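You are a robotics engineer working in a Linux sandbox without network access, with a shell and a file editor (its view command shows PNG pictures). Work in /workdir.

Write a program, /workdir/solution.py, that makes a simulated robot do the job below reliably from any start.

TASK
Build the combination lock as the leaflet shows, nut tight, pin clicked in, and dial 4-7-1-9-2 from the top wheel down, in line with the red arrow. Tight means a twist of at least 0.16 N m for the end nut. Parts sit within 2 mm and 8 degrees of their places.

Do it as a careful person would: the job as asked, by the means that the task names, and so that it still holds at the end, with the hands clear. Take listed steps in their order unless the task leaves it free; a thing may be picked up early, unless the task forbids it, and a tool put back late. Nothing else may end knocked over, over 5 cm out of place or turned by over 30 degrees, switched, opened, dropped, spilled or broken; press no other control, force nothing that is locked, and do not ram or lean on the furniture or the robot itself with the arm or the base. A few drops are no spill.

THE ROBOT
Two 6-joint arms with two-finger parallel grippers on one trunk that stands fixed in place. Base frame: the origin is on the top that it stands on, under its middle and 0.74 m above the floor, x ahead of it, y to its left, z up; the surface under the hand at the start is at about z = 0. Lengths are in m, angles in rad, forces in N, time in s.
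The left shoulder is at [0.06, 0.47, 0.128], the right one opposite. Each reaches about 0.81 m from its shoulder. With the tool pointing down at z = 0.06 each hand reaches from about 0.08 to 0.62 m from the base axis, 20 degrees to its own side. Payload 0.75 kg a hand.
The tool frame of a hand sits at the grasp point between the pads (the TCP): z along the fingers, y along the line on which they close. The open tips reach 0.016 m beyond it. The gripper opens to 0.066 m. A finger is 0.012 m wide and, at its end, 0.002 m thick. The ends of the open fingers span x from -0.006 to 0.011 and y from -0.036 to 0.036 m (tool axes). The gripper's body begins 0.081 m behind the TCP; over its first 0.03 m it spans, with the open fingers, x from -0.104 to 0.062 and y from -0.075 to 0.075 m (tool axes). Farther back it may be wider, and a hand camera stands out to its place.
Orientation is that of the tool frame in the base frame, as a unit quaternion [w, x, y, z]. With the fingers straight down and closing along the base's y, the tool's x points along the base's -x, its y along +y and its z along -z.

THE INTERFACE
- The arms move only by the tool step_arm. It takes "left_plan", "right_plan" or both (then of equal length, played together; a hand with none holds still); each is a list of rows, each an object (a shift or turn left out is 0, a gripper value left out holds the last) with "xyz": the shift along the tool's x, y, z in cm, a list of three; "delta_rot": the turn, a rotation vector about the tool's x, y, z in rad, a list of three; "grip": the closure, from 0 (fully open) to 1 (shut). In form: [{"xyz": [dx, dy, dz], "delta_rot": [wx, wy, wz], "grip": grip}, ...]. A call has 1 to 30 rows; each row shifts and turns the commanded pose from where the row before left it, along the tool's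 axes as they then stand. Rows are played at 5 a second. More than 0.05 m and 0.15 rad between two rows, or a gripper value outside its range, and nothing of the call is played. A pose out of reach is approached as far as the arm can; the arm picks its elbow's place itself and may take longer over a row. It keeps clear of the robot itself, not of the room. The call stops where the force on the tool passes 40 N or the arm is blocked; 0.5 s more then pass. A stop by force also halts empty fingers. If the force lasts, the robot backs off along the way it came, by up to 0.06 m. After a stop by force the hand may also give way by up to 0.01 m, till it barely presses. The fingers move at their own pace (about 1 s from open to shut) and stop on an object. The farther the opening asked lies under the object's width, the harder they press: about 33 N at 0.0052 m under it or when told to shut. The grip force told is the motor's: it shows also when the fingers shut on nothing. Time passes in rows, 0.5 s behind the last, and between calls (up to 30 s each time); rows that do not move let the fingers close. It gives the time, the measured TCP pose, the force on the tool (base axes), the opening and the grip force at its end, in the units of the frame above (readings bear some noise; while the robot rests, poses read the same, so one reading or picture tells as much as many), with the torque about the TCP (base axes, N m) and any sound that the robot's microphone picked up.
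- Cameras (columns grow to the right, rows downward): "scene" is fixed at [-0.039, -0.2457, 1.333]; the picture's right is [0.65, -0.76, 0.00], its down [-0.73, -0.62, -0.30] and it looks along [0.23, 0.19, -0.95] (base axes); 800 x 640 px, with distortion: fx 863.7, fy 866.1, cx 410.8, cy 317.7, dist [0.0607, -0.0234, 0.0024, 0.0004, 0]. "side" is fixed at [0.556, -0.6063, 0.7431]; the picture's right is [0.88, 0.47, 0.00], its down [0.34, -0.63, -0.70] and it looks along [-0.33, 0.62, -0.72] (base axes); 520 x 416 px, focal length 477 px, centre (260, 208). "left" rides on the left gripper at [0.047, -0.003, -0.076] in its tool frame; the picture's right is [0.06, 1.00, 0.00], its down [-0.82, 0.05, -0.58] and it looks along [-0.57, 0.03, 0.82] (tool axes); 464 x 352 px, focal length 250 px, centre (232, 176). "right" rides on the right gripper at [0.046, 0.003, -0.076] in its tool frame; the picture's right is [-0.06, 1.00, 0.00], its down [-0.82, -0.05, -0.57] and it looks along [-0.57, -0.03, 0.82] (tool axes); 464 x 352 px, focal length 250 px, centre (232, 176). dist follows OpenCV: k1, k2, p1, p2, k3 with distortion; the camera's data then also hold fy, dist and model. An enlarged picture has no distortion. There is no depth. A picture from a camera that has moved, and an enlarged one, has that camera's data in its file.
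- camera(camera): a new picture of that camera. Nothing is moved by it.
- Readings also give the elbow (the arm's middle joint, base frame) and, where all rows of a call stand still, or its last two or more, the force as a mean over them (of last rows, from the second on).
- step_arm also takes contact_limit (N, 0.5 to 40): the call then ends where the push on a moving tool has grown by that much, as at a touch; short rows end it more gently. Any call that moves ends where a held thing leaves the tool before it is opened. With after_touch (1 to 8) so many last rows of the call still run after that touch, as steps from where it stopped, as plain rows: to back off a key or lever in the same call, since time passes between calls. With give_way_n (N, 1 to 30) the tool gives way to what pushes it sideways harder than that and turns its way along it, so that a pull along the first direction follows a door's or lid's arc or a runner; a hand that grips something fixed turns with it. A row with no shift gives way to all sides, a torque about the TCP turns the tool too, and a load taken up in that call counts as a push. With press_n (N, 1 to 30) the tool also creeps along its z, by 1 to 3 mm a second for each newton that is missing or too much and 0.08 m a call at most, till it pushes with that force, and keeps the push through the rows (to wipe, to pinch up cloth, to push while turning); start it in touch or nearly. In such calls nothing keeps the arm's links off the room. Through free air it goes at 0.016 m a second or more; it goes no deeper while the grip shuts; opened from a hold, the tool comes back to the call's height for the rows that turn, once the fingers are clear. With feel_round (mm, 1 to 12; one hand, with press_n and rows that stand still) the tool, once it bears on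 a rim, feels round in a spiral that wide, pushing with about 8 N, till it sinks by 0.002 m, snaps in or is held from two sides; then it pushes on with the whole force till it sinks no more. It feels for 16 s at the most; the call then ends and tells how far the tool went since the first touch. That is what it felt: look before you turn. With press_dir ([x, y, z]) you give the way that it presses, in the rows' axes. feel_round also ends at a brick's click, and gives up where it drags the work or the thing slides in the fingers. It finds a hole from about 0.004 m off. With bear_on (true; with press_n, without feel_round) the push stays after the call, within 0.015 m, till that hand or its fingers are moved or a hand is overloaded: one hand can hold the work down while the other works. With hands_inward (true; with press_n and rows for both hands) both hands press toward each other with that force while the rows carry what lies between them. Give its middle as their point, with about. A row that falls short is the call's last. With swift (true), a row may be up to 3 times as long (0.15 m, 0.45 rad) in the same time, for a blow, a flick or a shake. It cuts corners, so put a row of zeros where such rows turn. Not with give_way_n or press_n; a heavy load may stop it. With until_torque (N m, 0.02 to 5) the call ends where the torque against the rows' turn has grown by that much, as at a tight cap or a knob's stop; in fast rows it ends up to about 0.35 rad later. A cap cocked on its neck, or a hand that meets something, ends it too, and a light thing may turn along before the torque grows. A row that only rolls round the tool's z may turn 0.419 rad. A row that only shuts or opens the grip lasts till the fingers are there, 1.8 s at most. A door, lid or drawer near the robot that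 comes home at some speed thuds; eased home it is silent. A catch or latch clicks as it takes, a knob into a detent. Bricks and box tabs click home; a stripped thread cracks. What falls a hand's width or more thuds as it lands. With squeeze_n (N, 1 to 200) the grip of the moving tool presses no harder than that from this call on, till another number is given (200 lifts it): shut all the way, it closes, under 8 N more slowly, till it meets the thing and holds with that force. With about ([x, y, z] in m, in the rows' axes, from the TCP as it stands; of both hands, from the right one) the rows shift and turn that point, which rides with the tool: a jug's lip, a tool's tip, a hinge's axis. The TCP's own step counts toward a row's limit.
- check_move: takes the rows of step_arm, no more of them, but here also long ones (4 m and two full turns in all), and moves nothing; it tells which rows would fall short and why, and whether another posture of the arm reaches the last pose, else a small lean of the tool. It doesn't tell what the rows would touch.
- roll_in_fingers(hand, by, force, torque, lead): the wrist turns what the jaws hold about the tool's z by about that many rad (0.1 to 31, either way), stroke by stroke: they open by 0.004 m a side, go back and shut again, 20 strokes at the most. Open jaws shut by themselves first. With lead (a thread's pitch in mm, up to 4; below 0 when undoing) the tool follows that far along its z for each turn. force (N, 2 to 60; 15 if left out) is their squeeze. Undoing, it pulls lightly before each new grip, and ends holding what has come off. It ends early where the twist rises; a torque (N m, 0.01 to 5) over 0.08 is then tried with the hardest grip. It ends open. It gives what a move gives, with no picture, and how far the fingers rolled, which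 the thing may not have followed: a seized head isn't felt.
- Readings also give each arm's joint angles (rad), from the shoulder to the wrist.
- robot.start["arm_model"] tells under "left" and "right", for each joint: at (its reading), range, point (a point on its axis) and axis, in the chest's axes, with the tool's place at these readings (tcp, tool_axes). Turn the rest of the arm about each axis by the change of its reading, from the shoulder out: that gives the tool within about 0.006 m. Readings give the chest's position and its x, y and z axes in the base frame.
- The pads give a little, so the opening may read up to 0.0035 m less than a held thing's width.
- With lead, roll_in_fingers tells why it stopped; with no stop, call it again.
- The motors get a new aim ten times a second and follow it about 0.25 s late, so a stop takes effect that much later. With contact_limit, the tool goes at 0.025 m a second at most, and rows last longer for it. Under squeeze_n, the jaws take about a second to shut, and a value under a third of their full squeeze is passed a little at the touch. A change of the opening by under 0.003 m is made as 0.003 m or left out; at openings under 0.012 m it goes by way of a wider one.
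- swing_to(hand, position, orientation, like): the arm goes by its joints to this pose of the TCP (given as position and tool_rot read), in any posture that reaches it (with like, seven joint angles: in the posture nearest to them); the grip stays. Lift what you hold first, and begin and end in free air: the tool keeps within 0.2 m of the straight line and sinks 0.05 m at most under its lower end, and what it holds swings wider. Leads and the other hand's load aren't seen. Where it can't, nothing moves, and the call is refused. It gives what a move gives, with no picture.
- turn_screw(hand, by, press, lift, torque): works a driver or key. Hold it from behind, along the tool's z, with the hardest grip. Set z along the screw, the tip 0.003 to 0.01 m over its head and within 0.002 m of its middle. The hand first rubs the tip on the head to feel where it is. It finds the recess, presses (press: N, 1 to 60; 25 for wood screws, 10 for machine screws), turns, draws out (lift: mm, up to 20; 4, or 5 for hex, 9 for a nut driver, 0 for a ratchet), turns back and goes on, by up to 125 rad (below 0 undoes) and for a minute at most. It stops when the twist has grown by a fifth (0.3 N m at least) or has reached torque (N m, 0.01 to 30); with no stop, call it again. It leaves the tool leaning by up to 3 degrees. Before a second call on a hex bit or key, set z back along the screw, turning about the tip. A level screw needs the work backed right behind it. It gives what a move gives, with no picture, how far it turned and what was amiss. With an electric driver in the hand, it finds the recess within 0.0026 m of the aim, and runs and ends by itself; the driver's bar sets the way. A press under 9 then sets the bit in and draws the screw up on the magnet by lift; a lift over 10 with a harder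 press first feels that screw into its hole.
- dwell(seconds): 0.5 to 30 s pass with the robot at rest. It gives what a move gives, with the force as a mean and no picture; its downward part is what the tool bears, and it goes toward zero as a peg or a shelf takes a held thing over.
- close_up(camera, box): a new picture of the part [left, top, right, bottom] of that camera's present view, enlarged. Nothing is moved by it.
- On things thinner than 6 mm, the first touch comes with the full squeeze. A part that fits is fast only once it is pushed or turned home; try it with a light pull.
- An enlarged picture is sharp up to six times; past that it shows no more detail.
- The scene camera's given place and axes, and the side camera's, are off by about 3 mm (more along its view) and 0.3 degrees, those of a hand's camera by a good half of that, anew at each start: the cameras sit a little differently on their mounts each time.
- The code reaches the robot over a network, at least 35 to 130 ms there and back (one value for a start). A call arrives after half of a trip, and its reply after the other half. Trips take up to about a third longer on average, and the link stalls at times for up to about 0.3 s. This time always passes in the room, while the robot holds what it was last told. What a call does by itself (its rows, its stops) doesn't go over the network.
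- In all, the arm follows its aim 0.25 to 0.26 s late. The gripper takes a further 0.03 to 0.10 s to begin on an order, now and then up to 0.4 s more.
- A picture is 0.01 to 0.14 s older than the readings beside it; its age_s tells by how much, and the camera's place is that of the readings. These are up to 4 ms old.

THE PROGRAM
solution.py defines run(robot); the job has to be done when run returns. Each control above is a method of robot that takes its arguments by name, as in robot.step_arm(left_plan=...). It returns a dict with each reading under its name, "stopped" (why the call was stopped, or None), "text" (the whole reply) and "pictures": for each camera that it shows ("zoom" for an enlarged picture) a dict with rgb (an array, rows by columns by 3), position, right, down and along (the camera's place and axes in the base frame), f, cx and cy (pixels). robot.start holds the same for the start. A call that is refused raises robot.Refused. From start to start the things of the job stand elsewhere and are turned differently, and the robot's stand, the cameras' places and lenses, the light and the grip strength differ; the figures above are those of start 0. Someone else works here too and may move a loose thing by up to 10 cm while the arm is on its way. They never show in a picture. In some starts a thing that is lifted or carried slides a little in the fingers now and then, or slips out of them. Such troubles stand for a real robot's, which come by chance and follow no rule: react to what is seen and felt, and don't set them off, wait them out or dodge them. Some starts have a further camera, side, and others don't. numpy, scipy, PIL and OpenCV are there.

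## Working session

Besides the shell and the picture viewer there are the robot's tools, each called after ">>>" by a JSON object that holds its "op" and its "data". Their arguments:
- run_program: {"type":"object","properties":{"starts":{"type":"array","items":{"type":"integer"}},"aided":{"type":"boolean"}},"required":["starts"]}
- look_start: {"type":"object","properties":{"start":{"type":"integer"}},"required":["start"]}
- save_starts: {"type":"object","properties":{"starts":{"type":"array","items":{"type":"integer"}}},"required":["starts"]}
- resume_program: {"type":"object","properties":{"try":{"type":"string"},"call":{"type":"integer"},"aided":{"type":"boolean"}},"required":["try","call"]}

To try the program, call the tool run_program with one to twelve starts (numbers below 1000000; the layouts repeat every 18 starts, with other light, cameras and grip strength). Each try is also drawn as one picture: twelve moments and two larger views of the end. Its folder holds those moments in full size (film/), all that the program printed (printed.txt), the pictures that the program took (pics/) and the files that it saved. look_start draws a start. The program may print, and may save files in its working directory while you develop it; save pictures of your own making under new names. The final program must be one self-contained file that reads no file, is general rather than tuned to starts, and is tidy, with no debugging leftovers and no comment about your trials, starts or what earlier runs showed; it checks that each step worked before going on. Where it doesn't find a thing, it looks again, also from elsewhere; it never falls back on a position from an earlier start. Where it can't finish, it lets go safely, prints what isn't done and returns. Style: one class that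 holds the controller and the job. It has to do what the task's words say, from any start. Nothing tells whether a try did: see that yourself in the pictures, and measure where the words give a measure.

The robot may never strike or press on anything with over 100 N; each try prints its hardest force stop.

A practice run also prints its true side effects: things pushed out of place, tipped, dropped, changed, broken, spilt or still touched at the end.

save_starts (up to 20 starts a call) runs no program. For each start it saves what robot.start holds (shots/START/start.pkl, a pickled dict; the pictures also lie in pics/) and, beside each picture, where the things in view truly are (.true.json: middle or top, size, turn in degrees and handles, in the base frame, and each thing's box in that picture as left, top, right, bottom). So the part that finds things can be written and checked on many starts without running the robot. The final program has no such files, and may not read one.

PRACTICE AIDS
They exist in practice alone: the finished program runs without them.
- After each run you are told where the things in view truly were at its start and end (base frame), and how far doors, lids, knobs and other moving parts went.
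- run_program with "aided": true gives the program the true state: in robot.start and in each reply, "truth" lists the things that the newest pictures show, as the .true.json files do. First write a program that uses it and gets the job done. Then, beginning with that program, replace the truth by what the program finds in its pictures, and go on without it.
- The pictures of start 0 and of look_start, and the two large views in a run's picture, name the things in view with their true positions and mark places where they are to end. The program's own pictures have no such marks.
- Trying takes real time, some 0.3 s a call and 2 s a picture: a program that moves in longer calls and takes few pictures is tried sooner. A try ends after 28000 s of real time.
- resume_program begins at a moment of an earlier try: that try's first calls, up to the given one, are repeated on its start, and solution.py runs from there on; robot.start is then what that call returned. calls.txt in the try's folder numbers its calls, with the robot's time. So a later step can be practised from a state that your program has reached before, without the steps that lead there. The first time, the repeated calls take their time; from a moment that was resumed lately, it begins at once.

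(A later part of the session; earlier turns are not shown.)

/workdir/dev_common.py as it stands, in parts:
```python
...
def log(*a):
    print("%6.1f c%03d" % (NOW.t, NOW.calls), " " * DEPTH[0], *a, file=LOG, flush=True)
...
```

>>> {"op": "run_program", "data": {"starts": [37,44,48,53], "aided": true}}

```text
start 37: the program ran to its end; ended at 612 s after 699 calls; force stops 0; side effects: none; picture: runs/024_start37/film.png
truly, at the start (base frame, m): wheel hub middle [0.194, 0.034, 0.006], turned -9.0 degrees; number wheel middle [0.146, 0.095, 0.004], turned 43.0 degrees; wheel hub middle [0.503, 0.388, 0.006], turned 142.0 degrees; number wheel middle [0.237, 0.119, 0.004], turned 125.0 degrees; wheel hub middle [0.44, 0.122, 0.006], turned 160.0 degrees; number wheel middle [0.436, 0.026, 0.004], turned -63.0 degrees; wheel hub middle [0.356, 0.018, 0.006], turned -70.0 degrees; number wheel middle [0.249, -0.162, 0.004], turned 12.0 degrees; wheel hub middle [0.278, 0.506, 0.006], turned 160.0 degrees; number wheel middle [0.256, -0.038, 0.004], turned -51.0 degrees; thrust collar middle [0.235, 0.179, 0.004], turned 7.0 degrees; end nut middle [0.239, 0.372, 0.005], turned 124.0 degrees; locking pin middle [0.36, -0.088, 0.044], turned -79.0 degrees; combination lock body middle [0.318, 0.12, 0.063], turned -90.0 degrees; pin stand middle [0.36, -0.088, 0.017], turned -79.0 degrees; combination lock leaflet middle [0.587, 0.068, 0.133], turned -93.0 degrees
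truly, at the end (base frame, m): wheel hub middle [0.194, 0.034, 0.006], turned -9.0 degrees; number wheel middle [0.32, 0.12, 0.048], turned 71.0 degrees; wheel hub middle [0.32, 0.12, 0.058], turned 88.0 degrees; number wheel middle [0.32, 0.12, 0.059], turned -109.0 degrees; wheel hub middle [0.44, 0.122, 0.006], turned 160.0 degrees; number wheel middle [0.436, 0.026, 0.004], turned -63.0 degrees; wheel hub middle [0.356, 0.018, 0.006], turned -70.0 degrees; number wheel middle [0.249, -0.162, 0.004], turned 12.0 degrees; wheel hub middle [0.32, 0.12, 0.047], turned 88.0 degrees; number wheel middle [0.256, -0.038, 0.004], turned -51.0 degrees; thrust collar middle [0.235, 0.179, 0.004], turned 7.0 degrees; end nut middle [0.239, 0.372, 0.005], turned 124.0 degrees; locking pin middle [0.36, -0.088, 0.044], turned -79.0 degrees; combination lock body middle [0.318, 0.12, 0.063], turned -90.0 degrees; pin stand middle [0.36, -0.088, 0.017], turned -79.0 degrees; combination lock leaflet middle [0.587, 0.068, 0.133], turned -93.0 degrees

start 44: the program ran to its end; ended at 631 s after 651 calls; force stops 0; side effects: none; picture: runs/024_start44/film.png
truly, at the start (base frame, m): wheel hub middle [0.012, 0.128, 0.006], turned 13.0 degrees; number wheel middle [0.161, -0.093, 0.004], turned -138.0 degrees; wheel hub middle [0.175, -0.027, 0.006], turned -130.0 degrees; number wheel middle [0.226, -0.449, 0.004], turned -162.0 degrees; wheel hub middle [0.316, -0.017, 0.006], turned -64.0 degrees; number wheel middle [0.347, -0.155, 0.004], turned -145.0 degrees; wheel hub middle [0.097, 0.109, 0.006], turned -120.0 degrees; number wheel middle [0.229, -0.244, 0.004], turned -173.0 degrees; wheel hub middle [0.336, 0.068, 0.006], turned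 -167.0 degrees; number wheel middle [0.179, -0.177, 0.004], turned 29.0 degrees; thrust collar middle [0.41, -0.172, 0.004], turned -95.0 degrees; end nut middle [0.293, 0.191, 0.005], turned -178.0 degrees; locking pin middle [0.307, -0.299, 0.044], turned -58.0 degrees; pin stand middle [0.307, -0.299, 0.017], turned -58.0 degrees; combination lock body middle [0.268, -0.13, 0.063], turned -90.0 degrees
truly, at the end (base frame, m): wheel hub middle [0.012, 0.128, 0.006], turned 13.0 degrees; number wheel middle [0.161, -0.093, 0.004], turned -138.0 degrees; wheel hub middle [0.27, -0.13, 0.058], turned -87.0 degrees; number wheel middle [0.27, -0.13, 0.059], turned -160.0 degrees; wheel hub middle [0.27, -0.13, 0.047], turned -87.0 degrees; number wheel middle [0.347, -0.155, 0.004], turned -145.0 degrees; wheel hub middle [0.097, 0.109, 0.006], turned -120.0 degrees; number wheel middle [0.229, -0.244, 0.004], turned -173.0 degrees; wheel hub middle [0.336, 0.068, 0.006], turned -167.0 degrees; number wheel middle [0.27, -0.13, 0.048], turned 16.0 degrees; thrust collar middle [0.41, -0.172, 0.004], turned -95.0 degrees; end nut middle [0.293, 0.191, 0.005], turned -178.0 degrees; locking pin middle [0.307, -0.299, 0.044], turned -58.0 degrees; combination lock body middle [0.268, -0.13, 0.063], turned -90.0 degrees; pin stand middle [0.307, -0.299, 0.017], turned -58.0 degrees; combination lock leaflet middle [0.547, -0.126, 0.133], turned -90.0 degrees

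start 48: the program ran to its end; ended at 555 s after 638 calls; force stops 0; side effects: none; picture: runs/024_start48/film.png
truly, at the start (base frame, m): wheel hub middle [0.304, 0.007, 0.006], turned -142.0 degrees; number wheel middle [0.133, 0.034, 0.004], turned 138.0 degrees; wheel hub middle [0.085, -0.078, 0.006], turned 78.0 degrees; number wheel middle [0.291, -0.273, 0.004], turned 95.0 degrees; wheel hub middle [0.352, 0.065, 0.006], turned -123.0 degrees; number wheel middle [0.129, -0.25, 0.004], turned -28.0 degrees; wheel hub middle [0.241, 0.0, 0.006], turned 25.0 degrees; number wheel middle [0.31, -0.475, 0.004], turned 42.0 degrees; wheel hub middle [0.43, 0.144, 0.006], turned -173.0 degrees; number wheel middle [0.105, -0.168, 0.004], turned -95.0 degrees; thrust collar middle [0.167, -0.041, 0.004], turned -62.0 degrees; end nut middle [0.151, 0.131, 0.005], turned 47.0 degrees; locking pin middle [0.309, -0.375, 0.044], turned -88.0 degrees; pin stand middle [0.309, -0.375, 0.017], turned -88.0 degrees; combination lock body middle [0.218, -0.13, 0.063], turned -90.0 degrees; combination lock leaflet middle [0.491, -0.132, 0.133], turned -91.0 degrees
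truly, at the end (base frame, m): wheel hub middle [0.22, -0.13, 0.058], turned -87.0 degrees; number wheel middle [0.133, 0.034, 0.004], turned 138.0 degrees; wheel hub middle [0.22, -0.13, 0.047], turned 93.0 degrees; number wheel middle [0.22, -0.131, 0.048], turned 111.0 degrees; wheel hub middle [0.352, 0.065, 0.006], turned -123.0 degrees; number wheel middle [0.129, -0.25, 0.004], turned -28.0 degrees; wheel hub middle [0.241, 0.0, 0.006], turned 25.0 degrees; number wheel middle [0.31, -0.475, 0.004], turned 42.0 degrees; wheel hub middle [0.43, 0.144, 0.006], turned -173.0 degrees; number wheel middle [0.22, -0.131, 0.059], turned 85.0 degrees; thrust collar middle [0.167, -0.041, 0.004], turned -62.0 degrees; end nut middle [0.151, 0.131, 0.005], turned 47.0 degrees; locking pin middle [0.309, -0.375, 0.044], turned -88.0 degrees; combination lock body middle [0.218, -0.13, 0.063], turned -90.0 degrees; combination lock leaflet middle [0.491, -0.132, 0.133], turned -91.0 degrees; pin stand middle [0.309, -0.375, 0.017], turned -88.0 degrees

start 53: the program ran to its end; ended at 652 s after 708 calls; force stops 0; side effects: none; picture: runs/024_start53/film.png
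truly, at the start (base frame, m): wheel hub middle [0.147, 0.347, 0.006], turned 48.0 degrees; number wheel middle [0.138, 0.008, 0.004], turned -137.0 degrees; wheel hub middle [0.334, 0.217, 0.006], turned 115.0 degrees; number wheel middle [0.281, -0.251, 0.004], turned 141.0 degrees; wheel hub middle [0.157, 0.214, 0.006], turned -128.0 degrees; number wheel middle [0.412, -0.022, 0.004], turned -42.0 degrees; wheel hub middle [0.212, 0.155, 0.006], turned 8.0 degrees; number wheel middle [0.394, -0.091, 0.004], turned 150.0 degrees; wheel hub middle [0.209, 0.338, 0.006], turned -168.0 degrees; number wheel middle [0.237, 0.091, 0.004], turned 164.0 degrees; thrust collar middle [0.348, 0.35, 0.004], turned -123.0 degrees; end nut middle [0.417, 0.205, 0.005], turned -108.0 degrees; locking pin middle [0.307, -0.077, 0.044], turned -114.0 degrees; pin stand middle [0.307, -0.077, 0.017], turned -114.0 degrees; combination lock body middle [0.317, 0.12, 0.063], turned -90.0 degrees; combination lock leaflet middle [0.572, 0.052, 0.133], turned -91.0 degrees
truly, at the end (base frame, m): wheel hub middle [0.319, 0.12, 0.058], turned 94.0 degrees; number wheel middle [0.32, 0.12, 0.048], turned -108.0 degrees; wheel hub middle [0.334, 0.217, 0.006], turned 115.0 degrees; number wheel middle [0.281, -0.251, 0.004], turned 141.0 degrees; wheel hub middle [0.32, 0.12, 0.047], turned -90.0 degrees; number wheel middle [0.412, -0.022, 0.004], turned -42.0 degrees; wheel hub middle [0.212, 0.155, 0.006], turned 8.0 degrees; number wheel middle [0.394, -0.091, 0.004], turned 150.0 degrees; number wheel middle [0.319, 0.121, 0.059], turned -114.0 degrees; thrust collar middle [0.348, 0.35, 0.004], turned -123.0 degrees; end nut middle [0.417, 0.205, 0.005], turned -108.0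 degrees; locking pin middle [0.307, -0.077, 0.044], turned -114.0 degrees; combination lock body middle [0.318, 0.12, 0.063], turned -89.0 degrees; pin stand middle [0.307, -0.077, 0.017], turned -114.0 degrees; combination lock leaflet middle [0.572, 0.052, 0.133], turned -91.0 degrees
```

```bash
cd /workdir; cat > xs.py <<'EOF'
import re,sys,glob,collections
rows=collections.OrderedDict()
for f in sorted(glob.glob(f'runs/{sys.argv[1]}_start*/log.txt')):
    for l in open(f):
        if ' XP ' not in l: continue
        m=re.search(r'XP (\S+) +ok (\d) z (\S+) hand (\S+) wheels \[(.*?)\] from \[(.*?)\] T (\S+) gap (\S+) moved \[(.*?)\]',l)
        if not m: print(l[:200]); continue
        w=[float(x) for x in m[5].split()]; mv=[float(x) for x in m[9].split()]
        rows.setdefault(m[1],[]).append('%4d/%4d%s'%(w[int(sys.argv[2])],float(m[4]),'*' if abs(w[int(sys.argv[2])])>0.75*abs(float(m[4])) and abs(float(m[4]))>55 else ' ')+('(%.1f)'%mv[2] if m[1].startswith(('up','down')) else ''))
for k,v in rows.items(): print('%-7s'%k,' '.join(v))
EOF
python3 xs.py 024 1; grep "real time" runs/024*/log.txt
```

```text
 528.2 c594  XP refused swift row 1 steps farther than a row can; nothing moved

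 540.6 c610  XP refused swift row 1 steps farther than a row can; nothing moved

 565.6 c584  XP refused swift row 1 steps farther than a row can; nothing moved

 569.6 c588  XP refused swift row 1 steps farther than a row can; nothing moved

 480.2 c550  XP refused swift row 1 steps farther than a row can; nothing moved

 484.3 c555  XP refused swift row 1 steps farther than a row can; nothing moved

 572.3 c617  XP refused swift row 1 steps farther than a row can; nothing moved

 576.4 c621  XP refused swift row 1 steps farther than a row can; nothing moved

base      20/  34    -1/ -25    12/  42     1/ -17    12/  21     0/ -22    -3/  23     4/ -20 
up.4      -8/  20 (0.9)  -66/ -66*(1.0)    0/  23 (1.0)    3/ -16 (0.5)   65/  65*(1.2)  -65/ -65*(0.3)   66/  66*(1.1)  -67/ -66*(0.4)
up1.5      5/  31 (1.0)  -65/ -66*(1.9)   -3/  22 (1.4)    1/ -18 (2.1)   66/  66*(0.8)  -66/ -65*(2.1)    2/  26 (1.4)    1/ -19 (1.6)
up4       65/  65*(3.3)  -57/ -65*(5.6)   63/  65*(2.7)    5/ -18 (5.3)   67/  65*(5.7)  -65/ -65*(4.1)  -13/  25 (5.6)  -66/ -66*(2.0)
top       -1/  66   -18/ -50    -1/  33     1/ -27    52/  65*  -17/ -47     2/  66    -1/ -65 
pad4      21/  48   -21/ -46     0/  19     3/ -23    67/  66*  -12/ -33    12/  27     4/ -21 
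pad2      -3/  23    -1/ -17    23/  43     3/ -33    25/  59     3/ -19    -1/  23     6/ -17 
sq15      -1/  65     1/ -65    -8/  65   -16/ -65    -3/  65     6/ -24     4/  65    -6/ -65 
x+        -2/  15     0/ -22    18/  36     1/ -18    21/  44     3/ -20    20/  36     0/ -13 
x-        -3/  24     8/ -28    -4/  26    14/ -63    -2/  33    -2/ -54     3/  63     7/ -24 
y+        -3/  64     7/ -14    71/  66*  -63/ -65*    3/  31    -2/ -17     5/  54   -38/ -60 
tiltx     22/  45     0/ -22    62/  65*  -67/ -65*    1/  19     5/ -22    -4/  15     1/ -17 
tiltx-    -1/  30    -2/ -21    65/  66*  -66/ -66*   -2/  15     3/ -25    -4/  18   -15/ -36 
dz        -1/  65     4/ -65    65/  66*  -65/ -65*   -5/  65    -5/ -65    64/  65*  -65/ -66*
dxy       -5/  65   -65/ -66*   64/  65*  -65/ -66*   62/  66*   -7/ -64    65/  66*  -65/ -65*
wiggle     7/  65     6/ -65    66/  65*  -66/ -65*    5/  64     4/ -65    66/  65*  -64/ -65*
give      -2/  65    29/ -65    66/  65*  -65/ -65*  -16/  65    11/ -64    57/  65*  -65/ -65*
two        9/  22     5/ -30    45/  65   -65/ -65*   63/  65*  -66/ -66*   65/  65*  -65/ -65*
down       0/  25 (-0.1)   -1/ -20 (-0.2)    5/  25 (-0.3)  -60/ -65*(-0.1)    1/  25 (-0.1)  -60/ -65*(-0.3)    1/  20 (0.1)  -23/ -20 (-0.0)
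runs/024_start37/log.txt: 611.6 c697  real time 1654.9868726730347
runs/024_start44/log.txt: 630.7 c649  real time 1709.0817449092865
runs/024_start48/log.txt: 554.8 c636  real time 1601.863252878189
runs/024_start53/log.txt: 652.0 c706  real time 1764.6771240234375
```

```bash
cd /workdir && ls && wc -l src/*.py && cat build.sh && cat src/40_class.py | head -520
```

```text
R.pkl
an1.py
an2.py
base.py
build.sh
cal1.py
cal2.py
cal3.py
cal4.py
cal5.py
cal6.py
dbg.py
dev_common.py
e10.py
e11.py
e12.py
e13.py
e14.py
e15.py
e2.py
e3.py
e4.py
e5.py
e6.py
e7.py
e8.py
e9.py
mont.py
pics
plot.py
pnp0.py
runs
shots
solution.py
src
src_backup1
src_backup2
start0
sv.py
t1.py
t2.py
t3.py
t4.py
t5.py
t6.py
t7.py
t8.py
t8_base.py
v
vis.py
x1.py
x2.py
x_common.py
xs.py
  259 src/10_vis.py
  226 src/20_things.py
  176 src/30_survey.py
   58 src/35_digits.py
 1021 src/40_class.py
 1740 total
#!/bin/bash
# build.sh [test.py]: joins the sources; with an argument, the development tail is added
cd /workdir
if [ -n "$1" ]; then cat src/*.py dev_common.py "$@" > solution.py; else cat src/*.py > solution.py; fi
python3 -c "import ast;ast.parse(open('solution.py').read())"


# ---------------------------------------------------------------- the controller and the job

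TRAVEL_HEIGHT = 0.19
DEAD_BAND = np.array([5, 12, 5, 2.5, 1.3, 7]) * 1e-3
LEAST_STEP = np.array([5, 12, 5, 0, 0, 8]) * 1e-3
AWKWARD = 1.6
PECKS = [(0, 0, 0), (0, 0, 0), (0.9, 0, 0.03), (-0.9, 0, -0.03), (0, 1.2, 0.05), (0, -1.2, -0.05), (0, 0, 0),
         (1.6, 0.8, -0.02), (-1.6, -0.8, 0.02), (0, 0, 0.08), (0, 0, -0.08)]
LOOSE_FIT = np.array([0.01, 0.01, 0.01, 0.08, 0.08, 0.2])
VIEW_NOISE = np.array([0.2 * MM] * 3 + [0.003] * 3)
WIDE, ENTRY_TIPS, NUT_TIPS = 50.0, 128.0, (106.3, 110.8)
TIGHT, SLACK_TURN, ROLL_LAG = 0.22, 0.15, 0.012
DIAL_AIM, DIAL_LIMIT = np.radians(2.5), np.radians(4.5)


class LockBuilder:
    def __init__(self, robot):
        self.robot = robot
        self.arms = [self.make_arm(name) for name in ("left", "right")]
        self.lock = self.leaflet = self.stand = None
        self.loose, self.count = [], 0

    def make_arm(self, name):
        start = self.robot.start
        arm = Record(name=name, chain=make_chain(start["arm_model"][name], start["chest position"]),
                     errors=np.zeros(len(ERROR_SPREAD)), sag=np.zeros(6), sightings=[], held=None, tried=[],
                     lock=None, knows_lock=False, parked=None, heard="", lens=make_view(start["pictures"][name]))
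        self.note(arm, start)
        arm.aim, arm.mount = arm.read, invert(arm.read) @ arm.lens.frame
        return arm

    # ------------------------------------------------------------ moving an arm

    def note(self, arm, reply):
        w, x, y, z = reply[arm.name + "_tool_rot"]
        arm.read = pose(reply[arm.name + "_position"], Rotation.from_quat([x, y, z, w]).as_matrix())
        arm.joints = np.array(reply[arm.name + "_joint angles"])[arm.chain.used]
        arm.gap = reply[arm.name + "_finger_gap"] / MM
        arm.force = np.array(reply[arm.name + "_contact_force"])
        arm.torque = -np.dot(reply[arm.name + "_wrist_torque"], arm.read[:3, 2])
        arm.heard += str(reply.get("heard") or "")

    def tool(self, arm, read=None):
        """Where the tool, or a frame that rides with it, truly is."""
        correction = forward(arm.chain, arm.joints, arm.errors)[0] @ invert(forward(arm.chain, arm.joints)[0])
        return correction @ (arm.read if read is None else read)

    def play(self, arm, frames, opening=None, **options):
        """Commands the tool through frames; tells whether it went without a stop."""
        arm.parked = None
        for first in range(0, len(frames), 30):
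            rows = plan_rows(arm.aim, frames[first:first + 30])
            if opening is not None:
                rows[0]["grip"] = float(np.clip(1 - opening / FULL_OPENING, 0, 1))
            reply = self.robot.step_arm(**{arm.name + "_plan": rows}, **options)
            self.note(arm, reply)
            arm.aim = frames[first + len(rows) - 1]
            if reply["stopped"] or any("out of reach" in key for key in reply):
                arm.aim, arm.sag = arm.read, np.zeros(6)
                return False
        return True

    def grip(self, arm, opening):
        self.play(arm, [arm.aim], opening)

    def holds(self, arm):
        return arm.held is not None and abs(arm.gap - PARTS[arm.held.kind].width) < 4.5

    def roll(self, arm, angle, step=0.4, **options):
        """Rolls the tool about its own axis, clockwise as seen from behind; tells whether it went without a stop."""
        count, sag = int(abs(angle) / step) + 1, arm.sag
        free = self.play(arm, [arm.aim @ upright([0, 0, 0], angle * (k + 1) / count) for k in range(count)], **options)
        arm.sag = sag
        return free

    def drive(self, arm, path, opening=None, **options):
        """Leads the joints along path; their aims run ahead by what weight and friction take."""
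        start, way, aims = arm.joints, np.zeros(6), []
        for before, joints in zip([start] + path, path):
            way = np.where(abs(joints - before) > 2e-4, np.sign(joints - before), way)
            aims.append(joints + arm.sag + way * DEAD_BAND)
        if not self.play(arm, [forward(arm.chain, aim)[0] for aim in aims], opening, **options):
            return False
        lead = aims[-1] - arm.joints
        moved = (abs(arm.joints - start) > 0.0015) & (way != 0)
        sag = np.where(moved, lead - way * DEAD_BAND, np.clip(arm.sag, lead - DEAD_BAND, lead + DEAD_BAND))
        arm.sag = np.clip(arm.sag + (0.5 if len(path) < 6 else 0.8) * (sag - arm.sag), -0.06, 0.06)
        return True

    def steer(self, arm, goal, pace=0.015, **options):
        """One straight move to goal; stiff joints that would barely move rest, and the wrist makes up for them."""
        here, residue = self.tool(arm), invert(forward(arm.chain, arm.joints)[0]) @ arm.read
        path = [arm.joints]
        for frame in straight(here, offset(goal, here), pace):
            path.append(inverse(arm.chain, frame @ invert(residue), path[-1], arm.errors))
            if path[-1] is None:
                return False
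        change = path[-1] - arm.joints
        tool, jacobian = forward(arm.chain, path[-1], arm.errors)
        climbing = abs(goal[2, 3] - here[2, 3]) > 1.5 * MM
        resting = (abs(change) < LEAST_STEP) & ~(climbing & (abs(jacobian[2] * change) > 0.9 * MM))
        point = (FINGERTIPS if arm.held is None else arm.held.frame)[:3, 3]
        jacobian[:3] += np.cross(jacobian[3:].T, tool[:3, :3] @ point).T
        jacobian *= np.array([1, 1, 0.3, 0.02, 0.02, 0.05])[:, None]
        instead = -change * resting
        instead[~resting] = np.linalg.lstsq(jacobian[:, ~resting], -jacobian @ instead, rcond=None)[0]
        return self.drive(arm, [joints + instead * k / (len(path) - 1) for k, joints in enumerate(path)][1:], **options)

    def settle(self, arm, goal, within=0.6 * MM, tries=6):
        """Brings the tool sideways onto goal, at the height that it has."""
        for _ in range(tries):
            miss = self.miss(arm, goal)
            if np.linalg.norm(miss[:2]) < within and abs(miss[3:]).max() < 0.025:
                return True
            self.steer(arm, lift(goal, -miss[2]))
        return False

    def miss(self, arm, goal):
        """What lies between the tool and goal, at the held part or else at the fingertips."""
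        point = pose((FINGERTIPS if arm.held is None else arm.held.frame)[:3, 3])
        return offset(goal @ point, self.tool(arm) @ point)

    def lower(self, arm, goal, stride=0.012):
        """Goes down to goal until it is there or is held up; gives the height left."""
        height, lag, sag = -self.miss(arm, goal)[2], 0.0, arm.sag
        while height > 1.6 * MM and lag < 4.5 * MM and (arm.held is None or self.holds(arm)):
            step = min(stride, height)
            if not self.steer(arm, lift(goal, height - step), pace=stride / 2):
                break
            before, height = height, -self.miss(arm, goal)[2]
            if before - height > 0.5 * step:
                lag, sag = 0.0, arm.sag
            else:
                lag += step - (before - height)
        arm.sag = sag
        return -self.miss(arm, goal)[2]

    def rise(self, arm, height):
        """Goes straight up by at least height, as far as the arm reaches."""
        start = self.tool(arm)
        for _ in range(3 if height else 0):
            extra = height + 3 * MM
            while extra > 4 * MM and stretch(arm.chain, lift(start, extra)) > 0.985:
                extra -= 3 * MM
            self.steer(arm, lift(start, extra), pace=0.012)
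            if self.tool(arm)[2, 3] > start[2, 3] + min(height, extra - 3 * MM) - 2 * MM:
                break

    # ------------------------------------------------------------ keeping clear

    def lock_top(self):
        """How high (mm) the lock stands, or may stand while the pin is not known to be elsewhere."""
        about = self.loose + [arm.held for arm in self.arms if arm.held is not None]
        if self.count == len(STACK):
            return SEATS[-1] + PARTS["pin"].height
        return SPINDLE_TOP + 50 * (STACK[self.count] == "pin" and all(part.kind != "pin" for part in about))

    def obstacles(self, arm, but=None):
        """What a hand must keep clear of, as balls; whatever is behind the leaflet is a huge one."""
        top, wide = self.lock_top(), SEATS[min(self.count, 11)] + (8 if self.count > 11 else 0)
        groups = [(np.eye(4), [(x, y, z, 25) for x in (-20, 20) for y in (-20, 20) for z in (10, 40)]
                   + [(0, 0, z, 20) for z in range(60, 420, 20)])]
        if arm.lock is not None:
            groups.append((arm.lock, [(0, 0, z, 18 if z < wide else 9) for z in np.arange(top - 7, 20, -6)]
                           + [(x, y, 10, 13) for x in (-12, 12) for y in (-12, 12)]
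                           + [(x, y, 4, 9) for x in (-27, -9, 9, 27) for y in (-45, -27, -9, 9, 27, 45)]))
        if self.leaflet is not None:
            groups.append((self.leaflet, [(193 * s, y, 265 * s, 8) for s in np.linspace(0, 1, 17)
                                          for y in np.linspace(-210, 210, 22)]))
            groups.append((upright(carry(self.leaflet, [0.185, 0, 0]), yaw_of(self.lock)), [(5e4, 0, 0, 5e4)]))
        if self.stand is not None:
            groups.append((self.stand, [(x, y, 18, 17) for x in (-17, 0, 17) for y in (-17, 0, 17)]))
        for part in self.loose:
            if part is not but:
                ring = [(12 * np.cos(a), 12 * np.sin(a), 4, 6) for a in np.arange(8) * np.pi / 4]
                groups.append((part.frame, [(0, 0, z, 10) for z in (45, 55, 67)] if part.kind == "pin" else ring))
        return np.vstack([np.c_[carry(frame, MM * np.array(balls)[:, :3]), MM * np.array(balls)[:, 3]]
                          for frame, balls in groups])

    def outline_boxes(self, arm):
        middles, halves = hand_boxes(arm.gap)
        if arm.held is None:
            return middles, halves
        part = PARTS[arm.held.kind]
        return (np.vstack([middles, carry(arm.held.frame, [0, 0, part.height / 2 * MM])]),
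                np.vstack([halves, MM * np.array([part.radius, part.radius, part.height / 2])]))

    def raised(self, arm, tool, radius):
        """The joints for a high, upright pose in the direction of tool, no farther out than radius."""
        out = tool[:2, 3] - arm.chain.shoulder[:2]
        spot = np.r_[arm.chain.shoulder[:2] + unit(out) * min(np.linalg.norm(out), radius), TRAVEL_HEIGHT]
        heading = np.arctan2(-tool[0, 1], tool[1, 1])
        for share in (1.0, 0.8):
            yaw = bearing(arm.chain, spot) + share * wrap(heading - bearing(arm.chain, spot))
            joints = posture(arm.chain, tool_pose(spot, yaw, 0), arm.errors)
            if joints is not None:
                return joints
        return None

    def route(self, arm, stations):
        """Joint readings, one for each row, through stations."""
        path = [arm.joints]
        for station in stations:
            start = path[-1]
            sweep = np.linalg.norm(forward(arm.chain, (start + station) / 2)[1][:3] @ (station - start))
            turning = np.linalg.norm(forward(arm.chain, (start + station) / 2)[1][3:] @ (station - start))
            count = int(np.ceil(max(sweep / 0.03, turning / 0.1, abs(station - start).max() / 0.13, 1)))
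            path += [start + (station - start) * (k + 1) / count for k in range(count)]
        return path[1:]

    def allowed(self, arm, frames):
        every = -(-len(frames) // 28)
        rows = plan_rows(arm.aim, frames[-2::-every][::-1] + frames[-1:])
        return "every row is in reach" in self.robot.check_move(**{arm.name + "_plan": rows})["text"]

    def travel(self, arm, goal, opening=None, descent=0.0):
        """Goes to goal by the shortest of a few clear ways, if it may descend from there; tells whether it did."""
        end, here = posture(arm.chain, goal, arm.errors), self.tool(arm)
        if end is None:
            return False
        boxes, balls = self.outline_boxes(arm), self.obstacles(arm)
        wanted = min(0.02, clearance(here, boxes, balls) - 2 * MM, clearance(goal, boxes, balls) - 2 * MM)
        floor = min(here[2, 3], goal[2, 3]) - 5 * MM
        over = [posture(arm.chain, lift(frame, 0.04), arm.errors) if stretch(arm.chain, lift(frame, 0.04)) < 0.975
                else None for frame in (here, goal)]
        ways = [[], over] + [[over[0], self.raised(arm, here, radius), self.raised(arm, goal, radius), over[1]]
                             for radius in (0.48, 0.38, 0.28)]
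        options = []
        for rank, way in enumerate(ways):
            path = self.route(arm, [station for station in way if station is not None] + [end])
            tools = [forward(arm.chain, joints, arm.errors)[0] for joints in path]
            room = min(clearance(tool, boxes, balls) for tool in tools)
            lack = max(wanted - room, floor - min(tool[2, 3] for tool in tools), 0)
            options.append((lack, rank, room, path))
        for _, _, room, path in sorted(options, key=lambda option: option[:2]):
            frames = [forward(arm.chain, joints)[0] for joints in path]
            frames += [lift(frames[-1], -descent)] if descent else []
            if room > min(wanted, 0) and self.allowed(arm, frames):
                return self.drive(arm, [(arm.joints + path[0]) / 2] + path + path[-1:], opening)
        return False

    def park(self, arm, swing=0.45):
        """Folds the arm back beside its shoulder, turned outward by swing."""
        if arm.parked == swing:
            return
        self.back_out(arm)
        directions = [swing * np.sign(arm.chain.shoulder[1])]
        if self.leaflet is None:
            directions.insert(0, bearing(arm.chain, arm.read[:3, 3]))
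        for direction in directions:
            spot = arm.chain.shoulder[:2] + 0.2 * np.array([np.cos(direction), np.sin(direction)])
            if not self.travel(arm, tool_pose(np.r_[spot, 0.23], direction, 0)):
                raise RuntimeError("the %s arm finds no free way back" % arm.name)
        arm.parked = swing

    def make_room(self, arm):
        for other in self.arms:
            if other is not arm and other.parked is None:
< truncated lines 327-329 >
...   # ------------------------------------------------------------ hand cameras and what they teach about the arm

    def look(self, arm, target, extent):
        """A hand's picture of what lies within extent of target; the fingers are masked."""
        arm.lens.frame = self.tool(arm, arm.read @ arm.mount) @ nudge(np.eye(4), arm.errors[12:])
        depth = carry(invert(arm.lens.frame), target)[2]
        half = arm.lens.size / 2 * np.clip(extent / depth * arm.lens.focal[1] / (arm.lens.size[1] / 2), 0.25, 1)
        middle = np.clip(project(arm.lens, target), half, arm.lens.size - half)
        box = np.r_[middle - half, middle + half].round().tolist()
        view = make_view(self.robot.close_up(camera=arm.name, box=box)["pictures"]["zoom"])
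        arm.read = view.frame @ invert(arm.mount)
        view.joints, view.mount = arm.joints, invert(forward(arm.chain, arm.joints)[0]) @ view.frame
        self.place_view(arm, view)
        for side in (1, -1):
            hide(view, carry(view.tool, finger_corners(arm.gap, side)))
        return view

    def place_view(self, arm, view):
        camera = forward(arm.chain, view.joints, arm.errors)[0] @ view.mount
        view.frame, view.tool = camera @ nudge(np.eye(4), arm.errors[12:]), camera @ invert(arm.mount)

    def learn(self, arm, view, fit, truth, spread):
        """Takes in that the thing of fit is at truth ("lock", "tool" or a pose) and refits the arm's errors."""
        local = invert(view.frame) @ fit.frame
        noise = fit.covariance + np.diag(VIEW_NOISE ** 2 + np.square(spread))
        arm.sightings.append(Record(joints=view.joints, mount=view.mount, local=local, truth=truth,
                                    weight=np.linalg.inv(noise)))
        prior = np.r_[ERROR_SPREAD, 0.002, 0.002, 0.03] ** -2
        for sweep in range(3):
            drift = np.zeros(3) if arm.lock is None else offset(arm.lock, self.lock)[[0, 1, 5]]
            information, pull = np.diag(prior), -prior * np.r_[arm.errors, drift]
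            for sighting in arm.sightings:
                miss, rows = self.explain(arm, sighting)
                fresh = sweep == 0 and sighting is arm.sightings[-1] and len(arm.sightings) < 8
                trust = 1 if fresh else 1 / (1 + miss @ sighting.weight @ miss / 30)
                information += trust * rows.T @ sighting.weight @ rows
                pull += trust * rows.T @ sighting.weight @ miss
            step = np.linalg.solve(information, pull)
            arm.errors = arm.errors + step[:-3]
            if arm.lock is not None:
                arm.lock = nudge(arm.lock, np.r_[step[-3:-1], 0, 0, 0, step[-1]])
        self.place_view(arm, view)
        return view.frame @ local

    def explain(self, arm, sighting):
        """How far a sighting is from the truth, and how that changes with the errors and the lock's place."""
        tool, jacobian = forward(arm.chain, sighting.joints, arm.errors)
        camera = tool @ sighting.mount @ nudge(np.eye(4), arm.errors[12:])
        seen, axes = camera @ sighting.local, camera[:3, :3]
        rows = np.zeros((6, len(arm.errors) + 3))
        rows[:3, 12:15], rows[3:, 15:18] = axes, axes
        rows[:3, 15:18] = np.cross(axes.T, seen[:3, 3] - camera[:3, 3]).T
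        if isinstance(sighting.truth, str) and sighting.truth == "tool":
            return offset(tool @ sighting.mount @ invert(arm.mount), seen), rows
        rows[:, :6] = jacobian
        rows[:3, :6] += np.cross(jacobian[3:].T, seen[:3, 3] - tool[:3, 3]).T
        rows[:, 6:9] = rows[:, [1, 2, 4]] * jacobian[2, [1, 2, 4]]
        rows[:3, 9:12] = np.eye(3)
        if isinstance(sighting.truth, str):
            rows[[0, 1, 5], [18, 19, 20]] = -1
            return offset(arm.lock, seen), rows
        return offset(sighting.truth, seen), rows

    def sight_fingers(self, arm):
        view = self.look(arm, carry(self.tool(arm), [0, 0, 0]), 0.06)
        view.free[:] = 1
        shape = fingers_shape(arm.gap)
        start, _ = search_shape(view, shape, [view.tool], 0.005, 1)
        fit = fit_shape([view], shape, start, [0.003] * 3 + [0.004] * 3, view.tool)
        if fit.support > 0.5:
            self.learn(arm, view, fit, "tool", [0.3 * MM] * 3 + [0.01] * 3)

    def hide_held(self, arm, view):
        if arm.held is not None:
            part = PARTS[arm.held.kind]
            for radius, z0, z1 in ((9, 48, 75), (3.5, 0, 48)) if arm.held.kind == "pin" else ((part.radius, 0, part.height),):
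                rims = np.vstack([circle(radius, z0, 16), circle(radius, z1, 16)])
                hide(view, carry(view.tool @ arm.held.frame, rims[:, :3]))

    def sight_lock(self, arm, view, reach=0.0, more=0):
        """Finds the lock in a hand's view; gives its pose as that view shows it, or None."""
        shape, start = lock_shape(self.count + more), arm.lock
        if reach:
            guesses = [nudge(start, np.r_[0, 0, z, 0, 0, yaw]) for z in np.linspace(-reach, reach, 7) / 2
                       for yaw in np.linspace(-3 * reach, 3 * reach, 7)]
            start, _ = search_shape(view, shape, guesses, reach, 3)
        fit = fit_shape([view], shape, start, LOOSE_FIT, widths=(10, 8, 6, 5, 4, 3, 2, 2) if reach else (6, 4, 3, 2, 2))
        if fit.support < 0.55 or fit.count < 30:
            return None
        seen = self.learn(arm, view, fit, "lock", np.zeros(6))
        return fit_shape([view], shape, seen, [0.6 * MM] * 3 + [0.004] * 3, arm.lock, (3, 2, 2)).frame

    def visit_lock(self, arm, yaw, lean, back, height):
        """Brings the hand over the lock, leaning it farther where the arm is too short."""
        self.back_out(arm)
        facing = bearing(arm.chain, arm.lock[:3, 3])
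        for more in (0, 0.15, 0.3, 0.45, 0.6):
            heading = facing + yaw * np.sign(facing) * (1 - more)
            spot = arm.lock[:3, 3] + [-back * np.cos(heading), -back * np.sin(heading), height]
            goal = tool_pose(spot, heading, lean - more)
            if stretch(arm.chain, goal) < 0.97:
                return self.travel(arm, goal)
        return False

    def learn_lock(self, arm):
        """Looks at the lock from several sides, which tells the arm's errors."""
        seen, extra = 0, (self.lock_top() - SPINDLE_TOP) * MM
        for yaw, lean, back, height in ((0, -0.25, 0.03, 0.17), (-0.9, -0.1, 0.015, 0.145), (0.6, -0.2, 0.015, 0.145),
                                        (0, -0.7, 0.04, 0.13), (-0.4, 0, 0.0, 0.135), (0.3, -0.4, 0.05, 0.15)):
            if seen < 5 and self.visit_lock(arm, yaw, lean, back, height + extra):
                view = self.look(arm, carry(arm.lock, [0, 0, 0.05]), 0.09 if seen else 0.13)
                seen += self.sight_lock(arm, view, 0.012 if seen else 0.04) is not None
        arm.knows_lock = seen > 1

    def take_over(self, arm):
        """Clears the way for arm to work at the lock; tells whether it knows its way there."""
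        self.make_room(arm)
        if not arm.knows_lock:
            self.learn_lock(arm)
        return arm.knows_lock

    def stretch_at_lock(self, arm):
        return stretch(arm.chain, self.straddle_pose(arm, ENTRY_TIPS))

    def arm_for_lock(self):
        arm = min(self.arms, key=self.stretch_at_lock)
        if not (self.take_over(arm) or self.take_over(arm)):
            raise RuntimeError("the %s hand's camera does not find the lock" % arm.name)
        return arm

    def sight_mounted(self, arm):
        """The height (mm) of the next part on the spindle, or None; unless it is at its seat, seen from three sides."""
        height = None
        for stance in (None, (-0.4, -0.3, 0.03), (0.4, -0.45, 0.04)):
            if self.visit_lock(arm, *stance, (self.lock_top() + 25) * MM) if stance else self.on_axis(arm, FINGERTIPS, 200):
                view = self.look(arm, carry(arm.lock, [0, 0, 0.09 if self.count > 10 else 0.06]), 0.065)
                lock = self.sight_lock(arm, view, more=1)
                height = find_mounted(view, arm.lock if lock is None else lock, self.count) or height
            if self.seated(height):
                break
        return height

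    def seated(self, height):
        return height is not None and abs(height - SEATS[self.count]) < SEATED

    def sight_part(self, arm, part):
        """Finds a loose part from above it and notes its pose; tells whether it was there."""
        kind, reach = PARTS[part.kind], 0.035 if len(arm.sightings) < 3 else 0.02
        view = self.look(arm, carry(part.frame, [0, 0, 0.8 * kind.height * MM]), reach + 0.025)
        yaws = np.arange(12) * np.pi / 12 if part.kind == "hub" else [0]
        guesses = [nudge(part.frame, np.r_[0, 0, z, 0, 0, yaw]) for yaw in yaws for z in np.linspace(-reach, reach, 5) / 2.5]
        start, _ = search_shape(view, kind.shape, guesses, reach)
        fit = fit_shape([view], kind.shape, start, LOOSE_FIT)
        if fit.support < 0.6:
            return False
        level = part.frame[2, 3]
        truth = upright(np.r_[part.frame[:2, 3], level], yaw_of(fit.frame))
        place = 0.003 if part.surveyed else 0.1
        seen = self.learn(arm, view, fit, truth, [place, place, 0.2 * MM, 0.004, 0.004, 1])
        flat = upright(np.r_[seen[:2, 3], level], yaw_of(seen))
        part.frame = fit_shape([view], kind.shape, seen, [0.01, 0.01, 0.5 * MM, 0.005, 0.005, 0.2], flat, (3, 2, 2)).frame
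        part.frame = upright(np.r_[part.frame[:2, 3], level], yaw_of(part.frame))
        part.surveyed = False
        return True

    def sight_held(self, arm):
        """Measures how the part sits in the fingers; tells whether it is there."""
        if not self.holds(arm):
            return False
        kind = PARTS[arm.held.kind]
        middle = carry(self.tool(arm) @ arm.held.frame, [0, 0, kind.height / 2 * MM])
        view = self.look(arm, middle, 0.035 if arm.held.kind != "pin" else 0.05)
        axes = np.kron(np.eye(2), view.tool[:3, :3])
        spread = axes @ np.diag(np.square([0.003, 0.7 * MM, 0.003, 0.015, 0.08, 0.1])) @ axes.T
        known, shape = view.tool @ arm.held.frame, kind.shape
        place = carry(invert(arm.lock), known[:3, 3]) / MM
        on_spindle = np.hypot(*place[:2]) < 8 and place[2] < SPINDLE_TOP - 9
        if on_spindle:
            shape = threaded(shape, place[2])
        fit = fit_shape([view], shape, known, spread)
        if fit.support < (0.45 if on_spindle else 0.7):
            guesses = [nudge(known, axes @ np.r_[0, 0, z, 0, tilt, 0]) for z in (-0.004, 0, 0.004) for tilt in (-0.3, 0, 0.3)]
            start, _ = search_shape(view, shape, guesses, 0.012)
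            other = fit_shape([view], shape, start, 4 * spread)
            fit = other if other.support > fit.support + 0.05 else fit
        if fit.support < (0.4 if on_spindle else 0.5):
            return False
        arm.held.frame = invert(view.tool) @ fit.frame
        return True

    # ------------------------------------------------------------ picking and placing

    def grasp_pose(self, part, yaw, lean):
        tips = (PARTS[part.kind].tips + 5 * abs(np.sin(lean))) * MM
        return tool_pose(carry(part.frame, [0, 0, tips]), yaw, lean, 0.5 if part.kind == "nut" else PAD_X)

    def strain(self, arm, tool, above=0.04):
        """How awkward a pose is for the arm; infinite where it is out of reach."""
        need = max(stretch(arm.chain, tool), stretch(arm.chain, lift(tool, above)))
        twist = abs(wrap(np.arctan2(-tool[0, 1], tool[1, 1]) - bearing(arm.chain, tool[:3, 3])))
        if need > 0.975 or need < 0.3 or twist > 2.8:
            return np.inf
        return 30 * max(need - 0.93, 0) + 0.08 * twist ** 2

    def mounting_turn(self, arm, hold):
        """The best turn of a part held so about the lock's axis, and how awkward mounting it then is."""
        turns = [0, np.pi] if STACK[self.count] == "hub" else np.arange(24) * np.pi / 12
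        options = []
        for angle in turns:
            tool = arm.lock @ upright([0, 0, (SPINDLE_TOP + 4) * MM], angle) @ invert(hold)
            aside = wrap(np.arctan2(-tool[0, 1], tool[1, 1]) - 0.8 * bearing(arm.chain, arm.lock[:3, 3]))
            options.append((self.strain(arm, tool, 0.012) + 0.5 * aside ** 2, angle))
        return min(options)[::-1]

    def plan_grasp(self, arm, part, to_mount):
        """The best way for arm to take part: its cost and the tool's pose, or None."""
        boxes, balls, options = hand_boxes(PARTS[part.kind].opening), self.obstacles(arm, but=part), []
        for lean in PARTS[part.kind].leans if to_mount else (-0.35, -0.55, -0.75, -0.17, 0.0):
            mounting = None
            for yaw in np.arange(36) * np.pi / 18:
                tool = self.grasp_pose(part, yaw, lean)
                cost = self.strain(arm, tool, 0.06 if part.kind == "pin" else 0.04)
                if not np.isfinite(cost):
                    continue
                if to_mount and (mounting is None or part.kind == "hub"):
                    mounting = self.mounting_turn(arm, invert(tool) @ part.frame)[1]
                cost += mounting + 2 * abs(lean) if to_mount else 4 * abs(lean + 0.4)
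                cost += sum(penalty for other, penalty in arm.tried
                            if np.linalg.norm(offset(tool, other) * [20, 20, 20, 3, 3, 3]) < 1)
                if np.isfinite(cost):
                    room = min(clearance(lift(tool, height), boxes, balls) for height in (0, 0.02, 0.04))
                    if room > 2 * MM:
                        options.append((cost + 150 * max(0.012 - room, 0), tool))
        for cost, tool in sorted(options, key=lambda option: option[0]):
            if posture(arm.chain, tool, arm.errors) is not None:
                return Record(cost=cost, tool=tool, arm=arm, part=part)
        return None

    def best_grasp(self, kind, to_mount):
        """The cheapest grasp of a part of that kind; the nut is left to an arm that reaches the lock with ease."""
        enough = max(0.88, min(map(self.stretch_at_lock, self.arms))) if kind == "nut" and to_mount else np.inf
        plans = [self.plan_grasp(arm, part, to_mount) for arm in self.arms for part in self.loose
                 if part.kind == kind and self.stretch_at_lock(arm) <= enough]
        return min((plan for plan in plans if plan is not None), key=lambda plan: plan.cost, default=None)

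    def hover(self, arm, part, to_mount):
        """Brings the open hand over a part for the best grasp that the robot allows; gives that plan, or None."""
        for _ in range(30):
            plan, height = self.plan_grasp(arm, part, to_mount), 0.06 if len(arm.sightings) < 3 else 0.035
            if plan is None:
                break
            while stretch(arm.chain, lift(plan.tool, height)) > 0.975:
                height -= 0.004
            if self.travel(arm, lift(plan.tool, height), PARTS[part.kind].opening + 8, height + 0.012):
                return plan
            arm.tried.append((plan.tool, np.inf))
        return None
```

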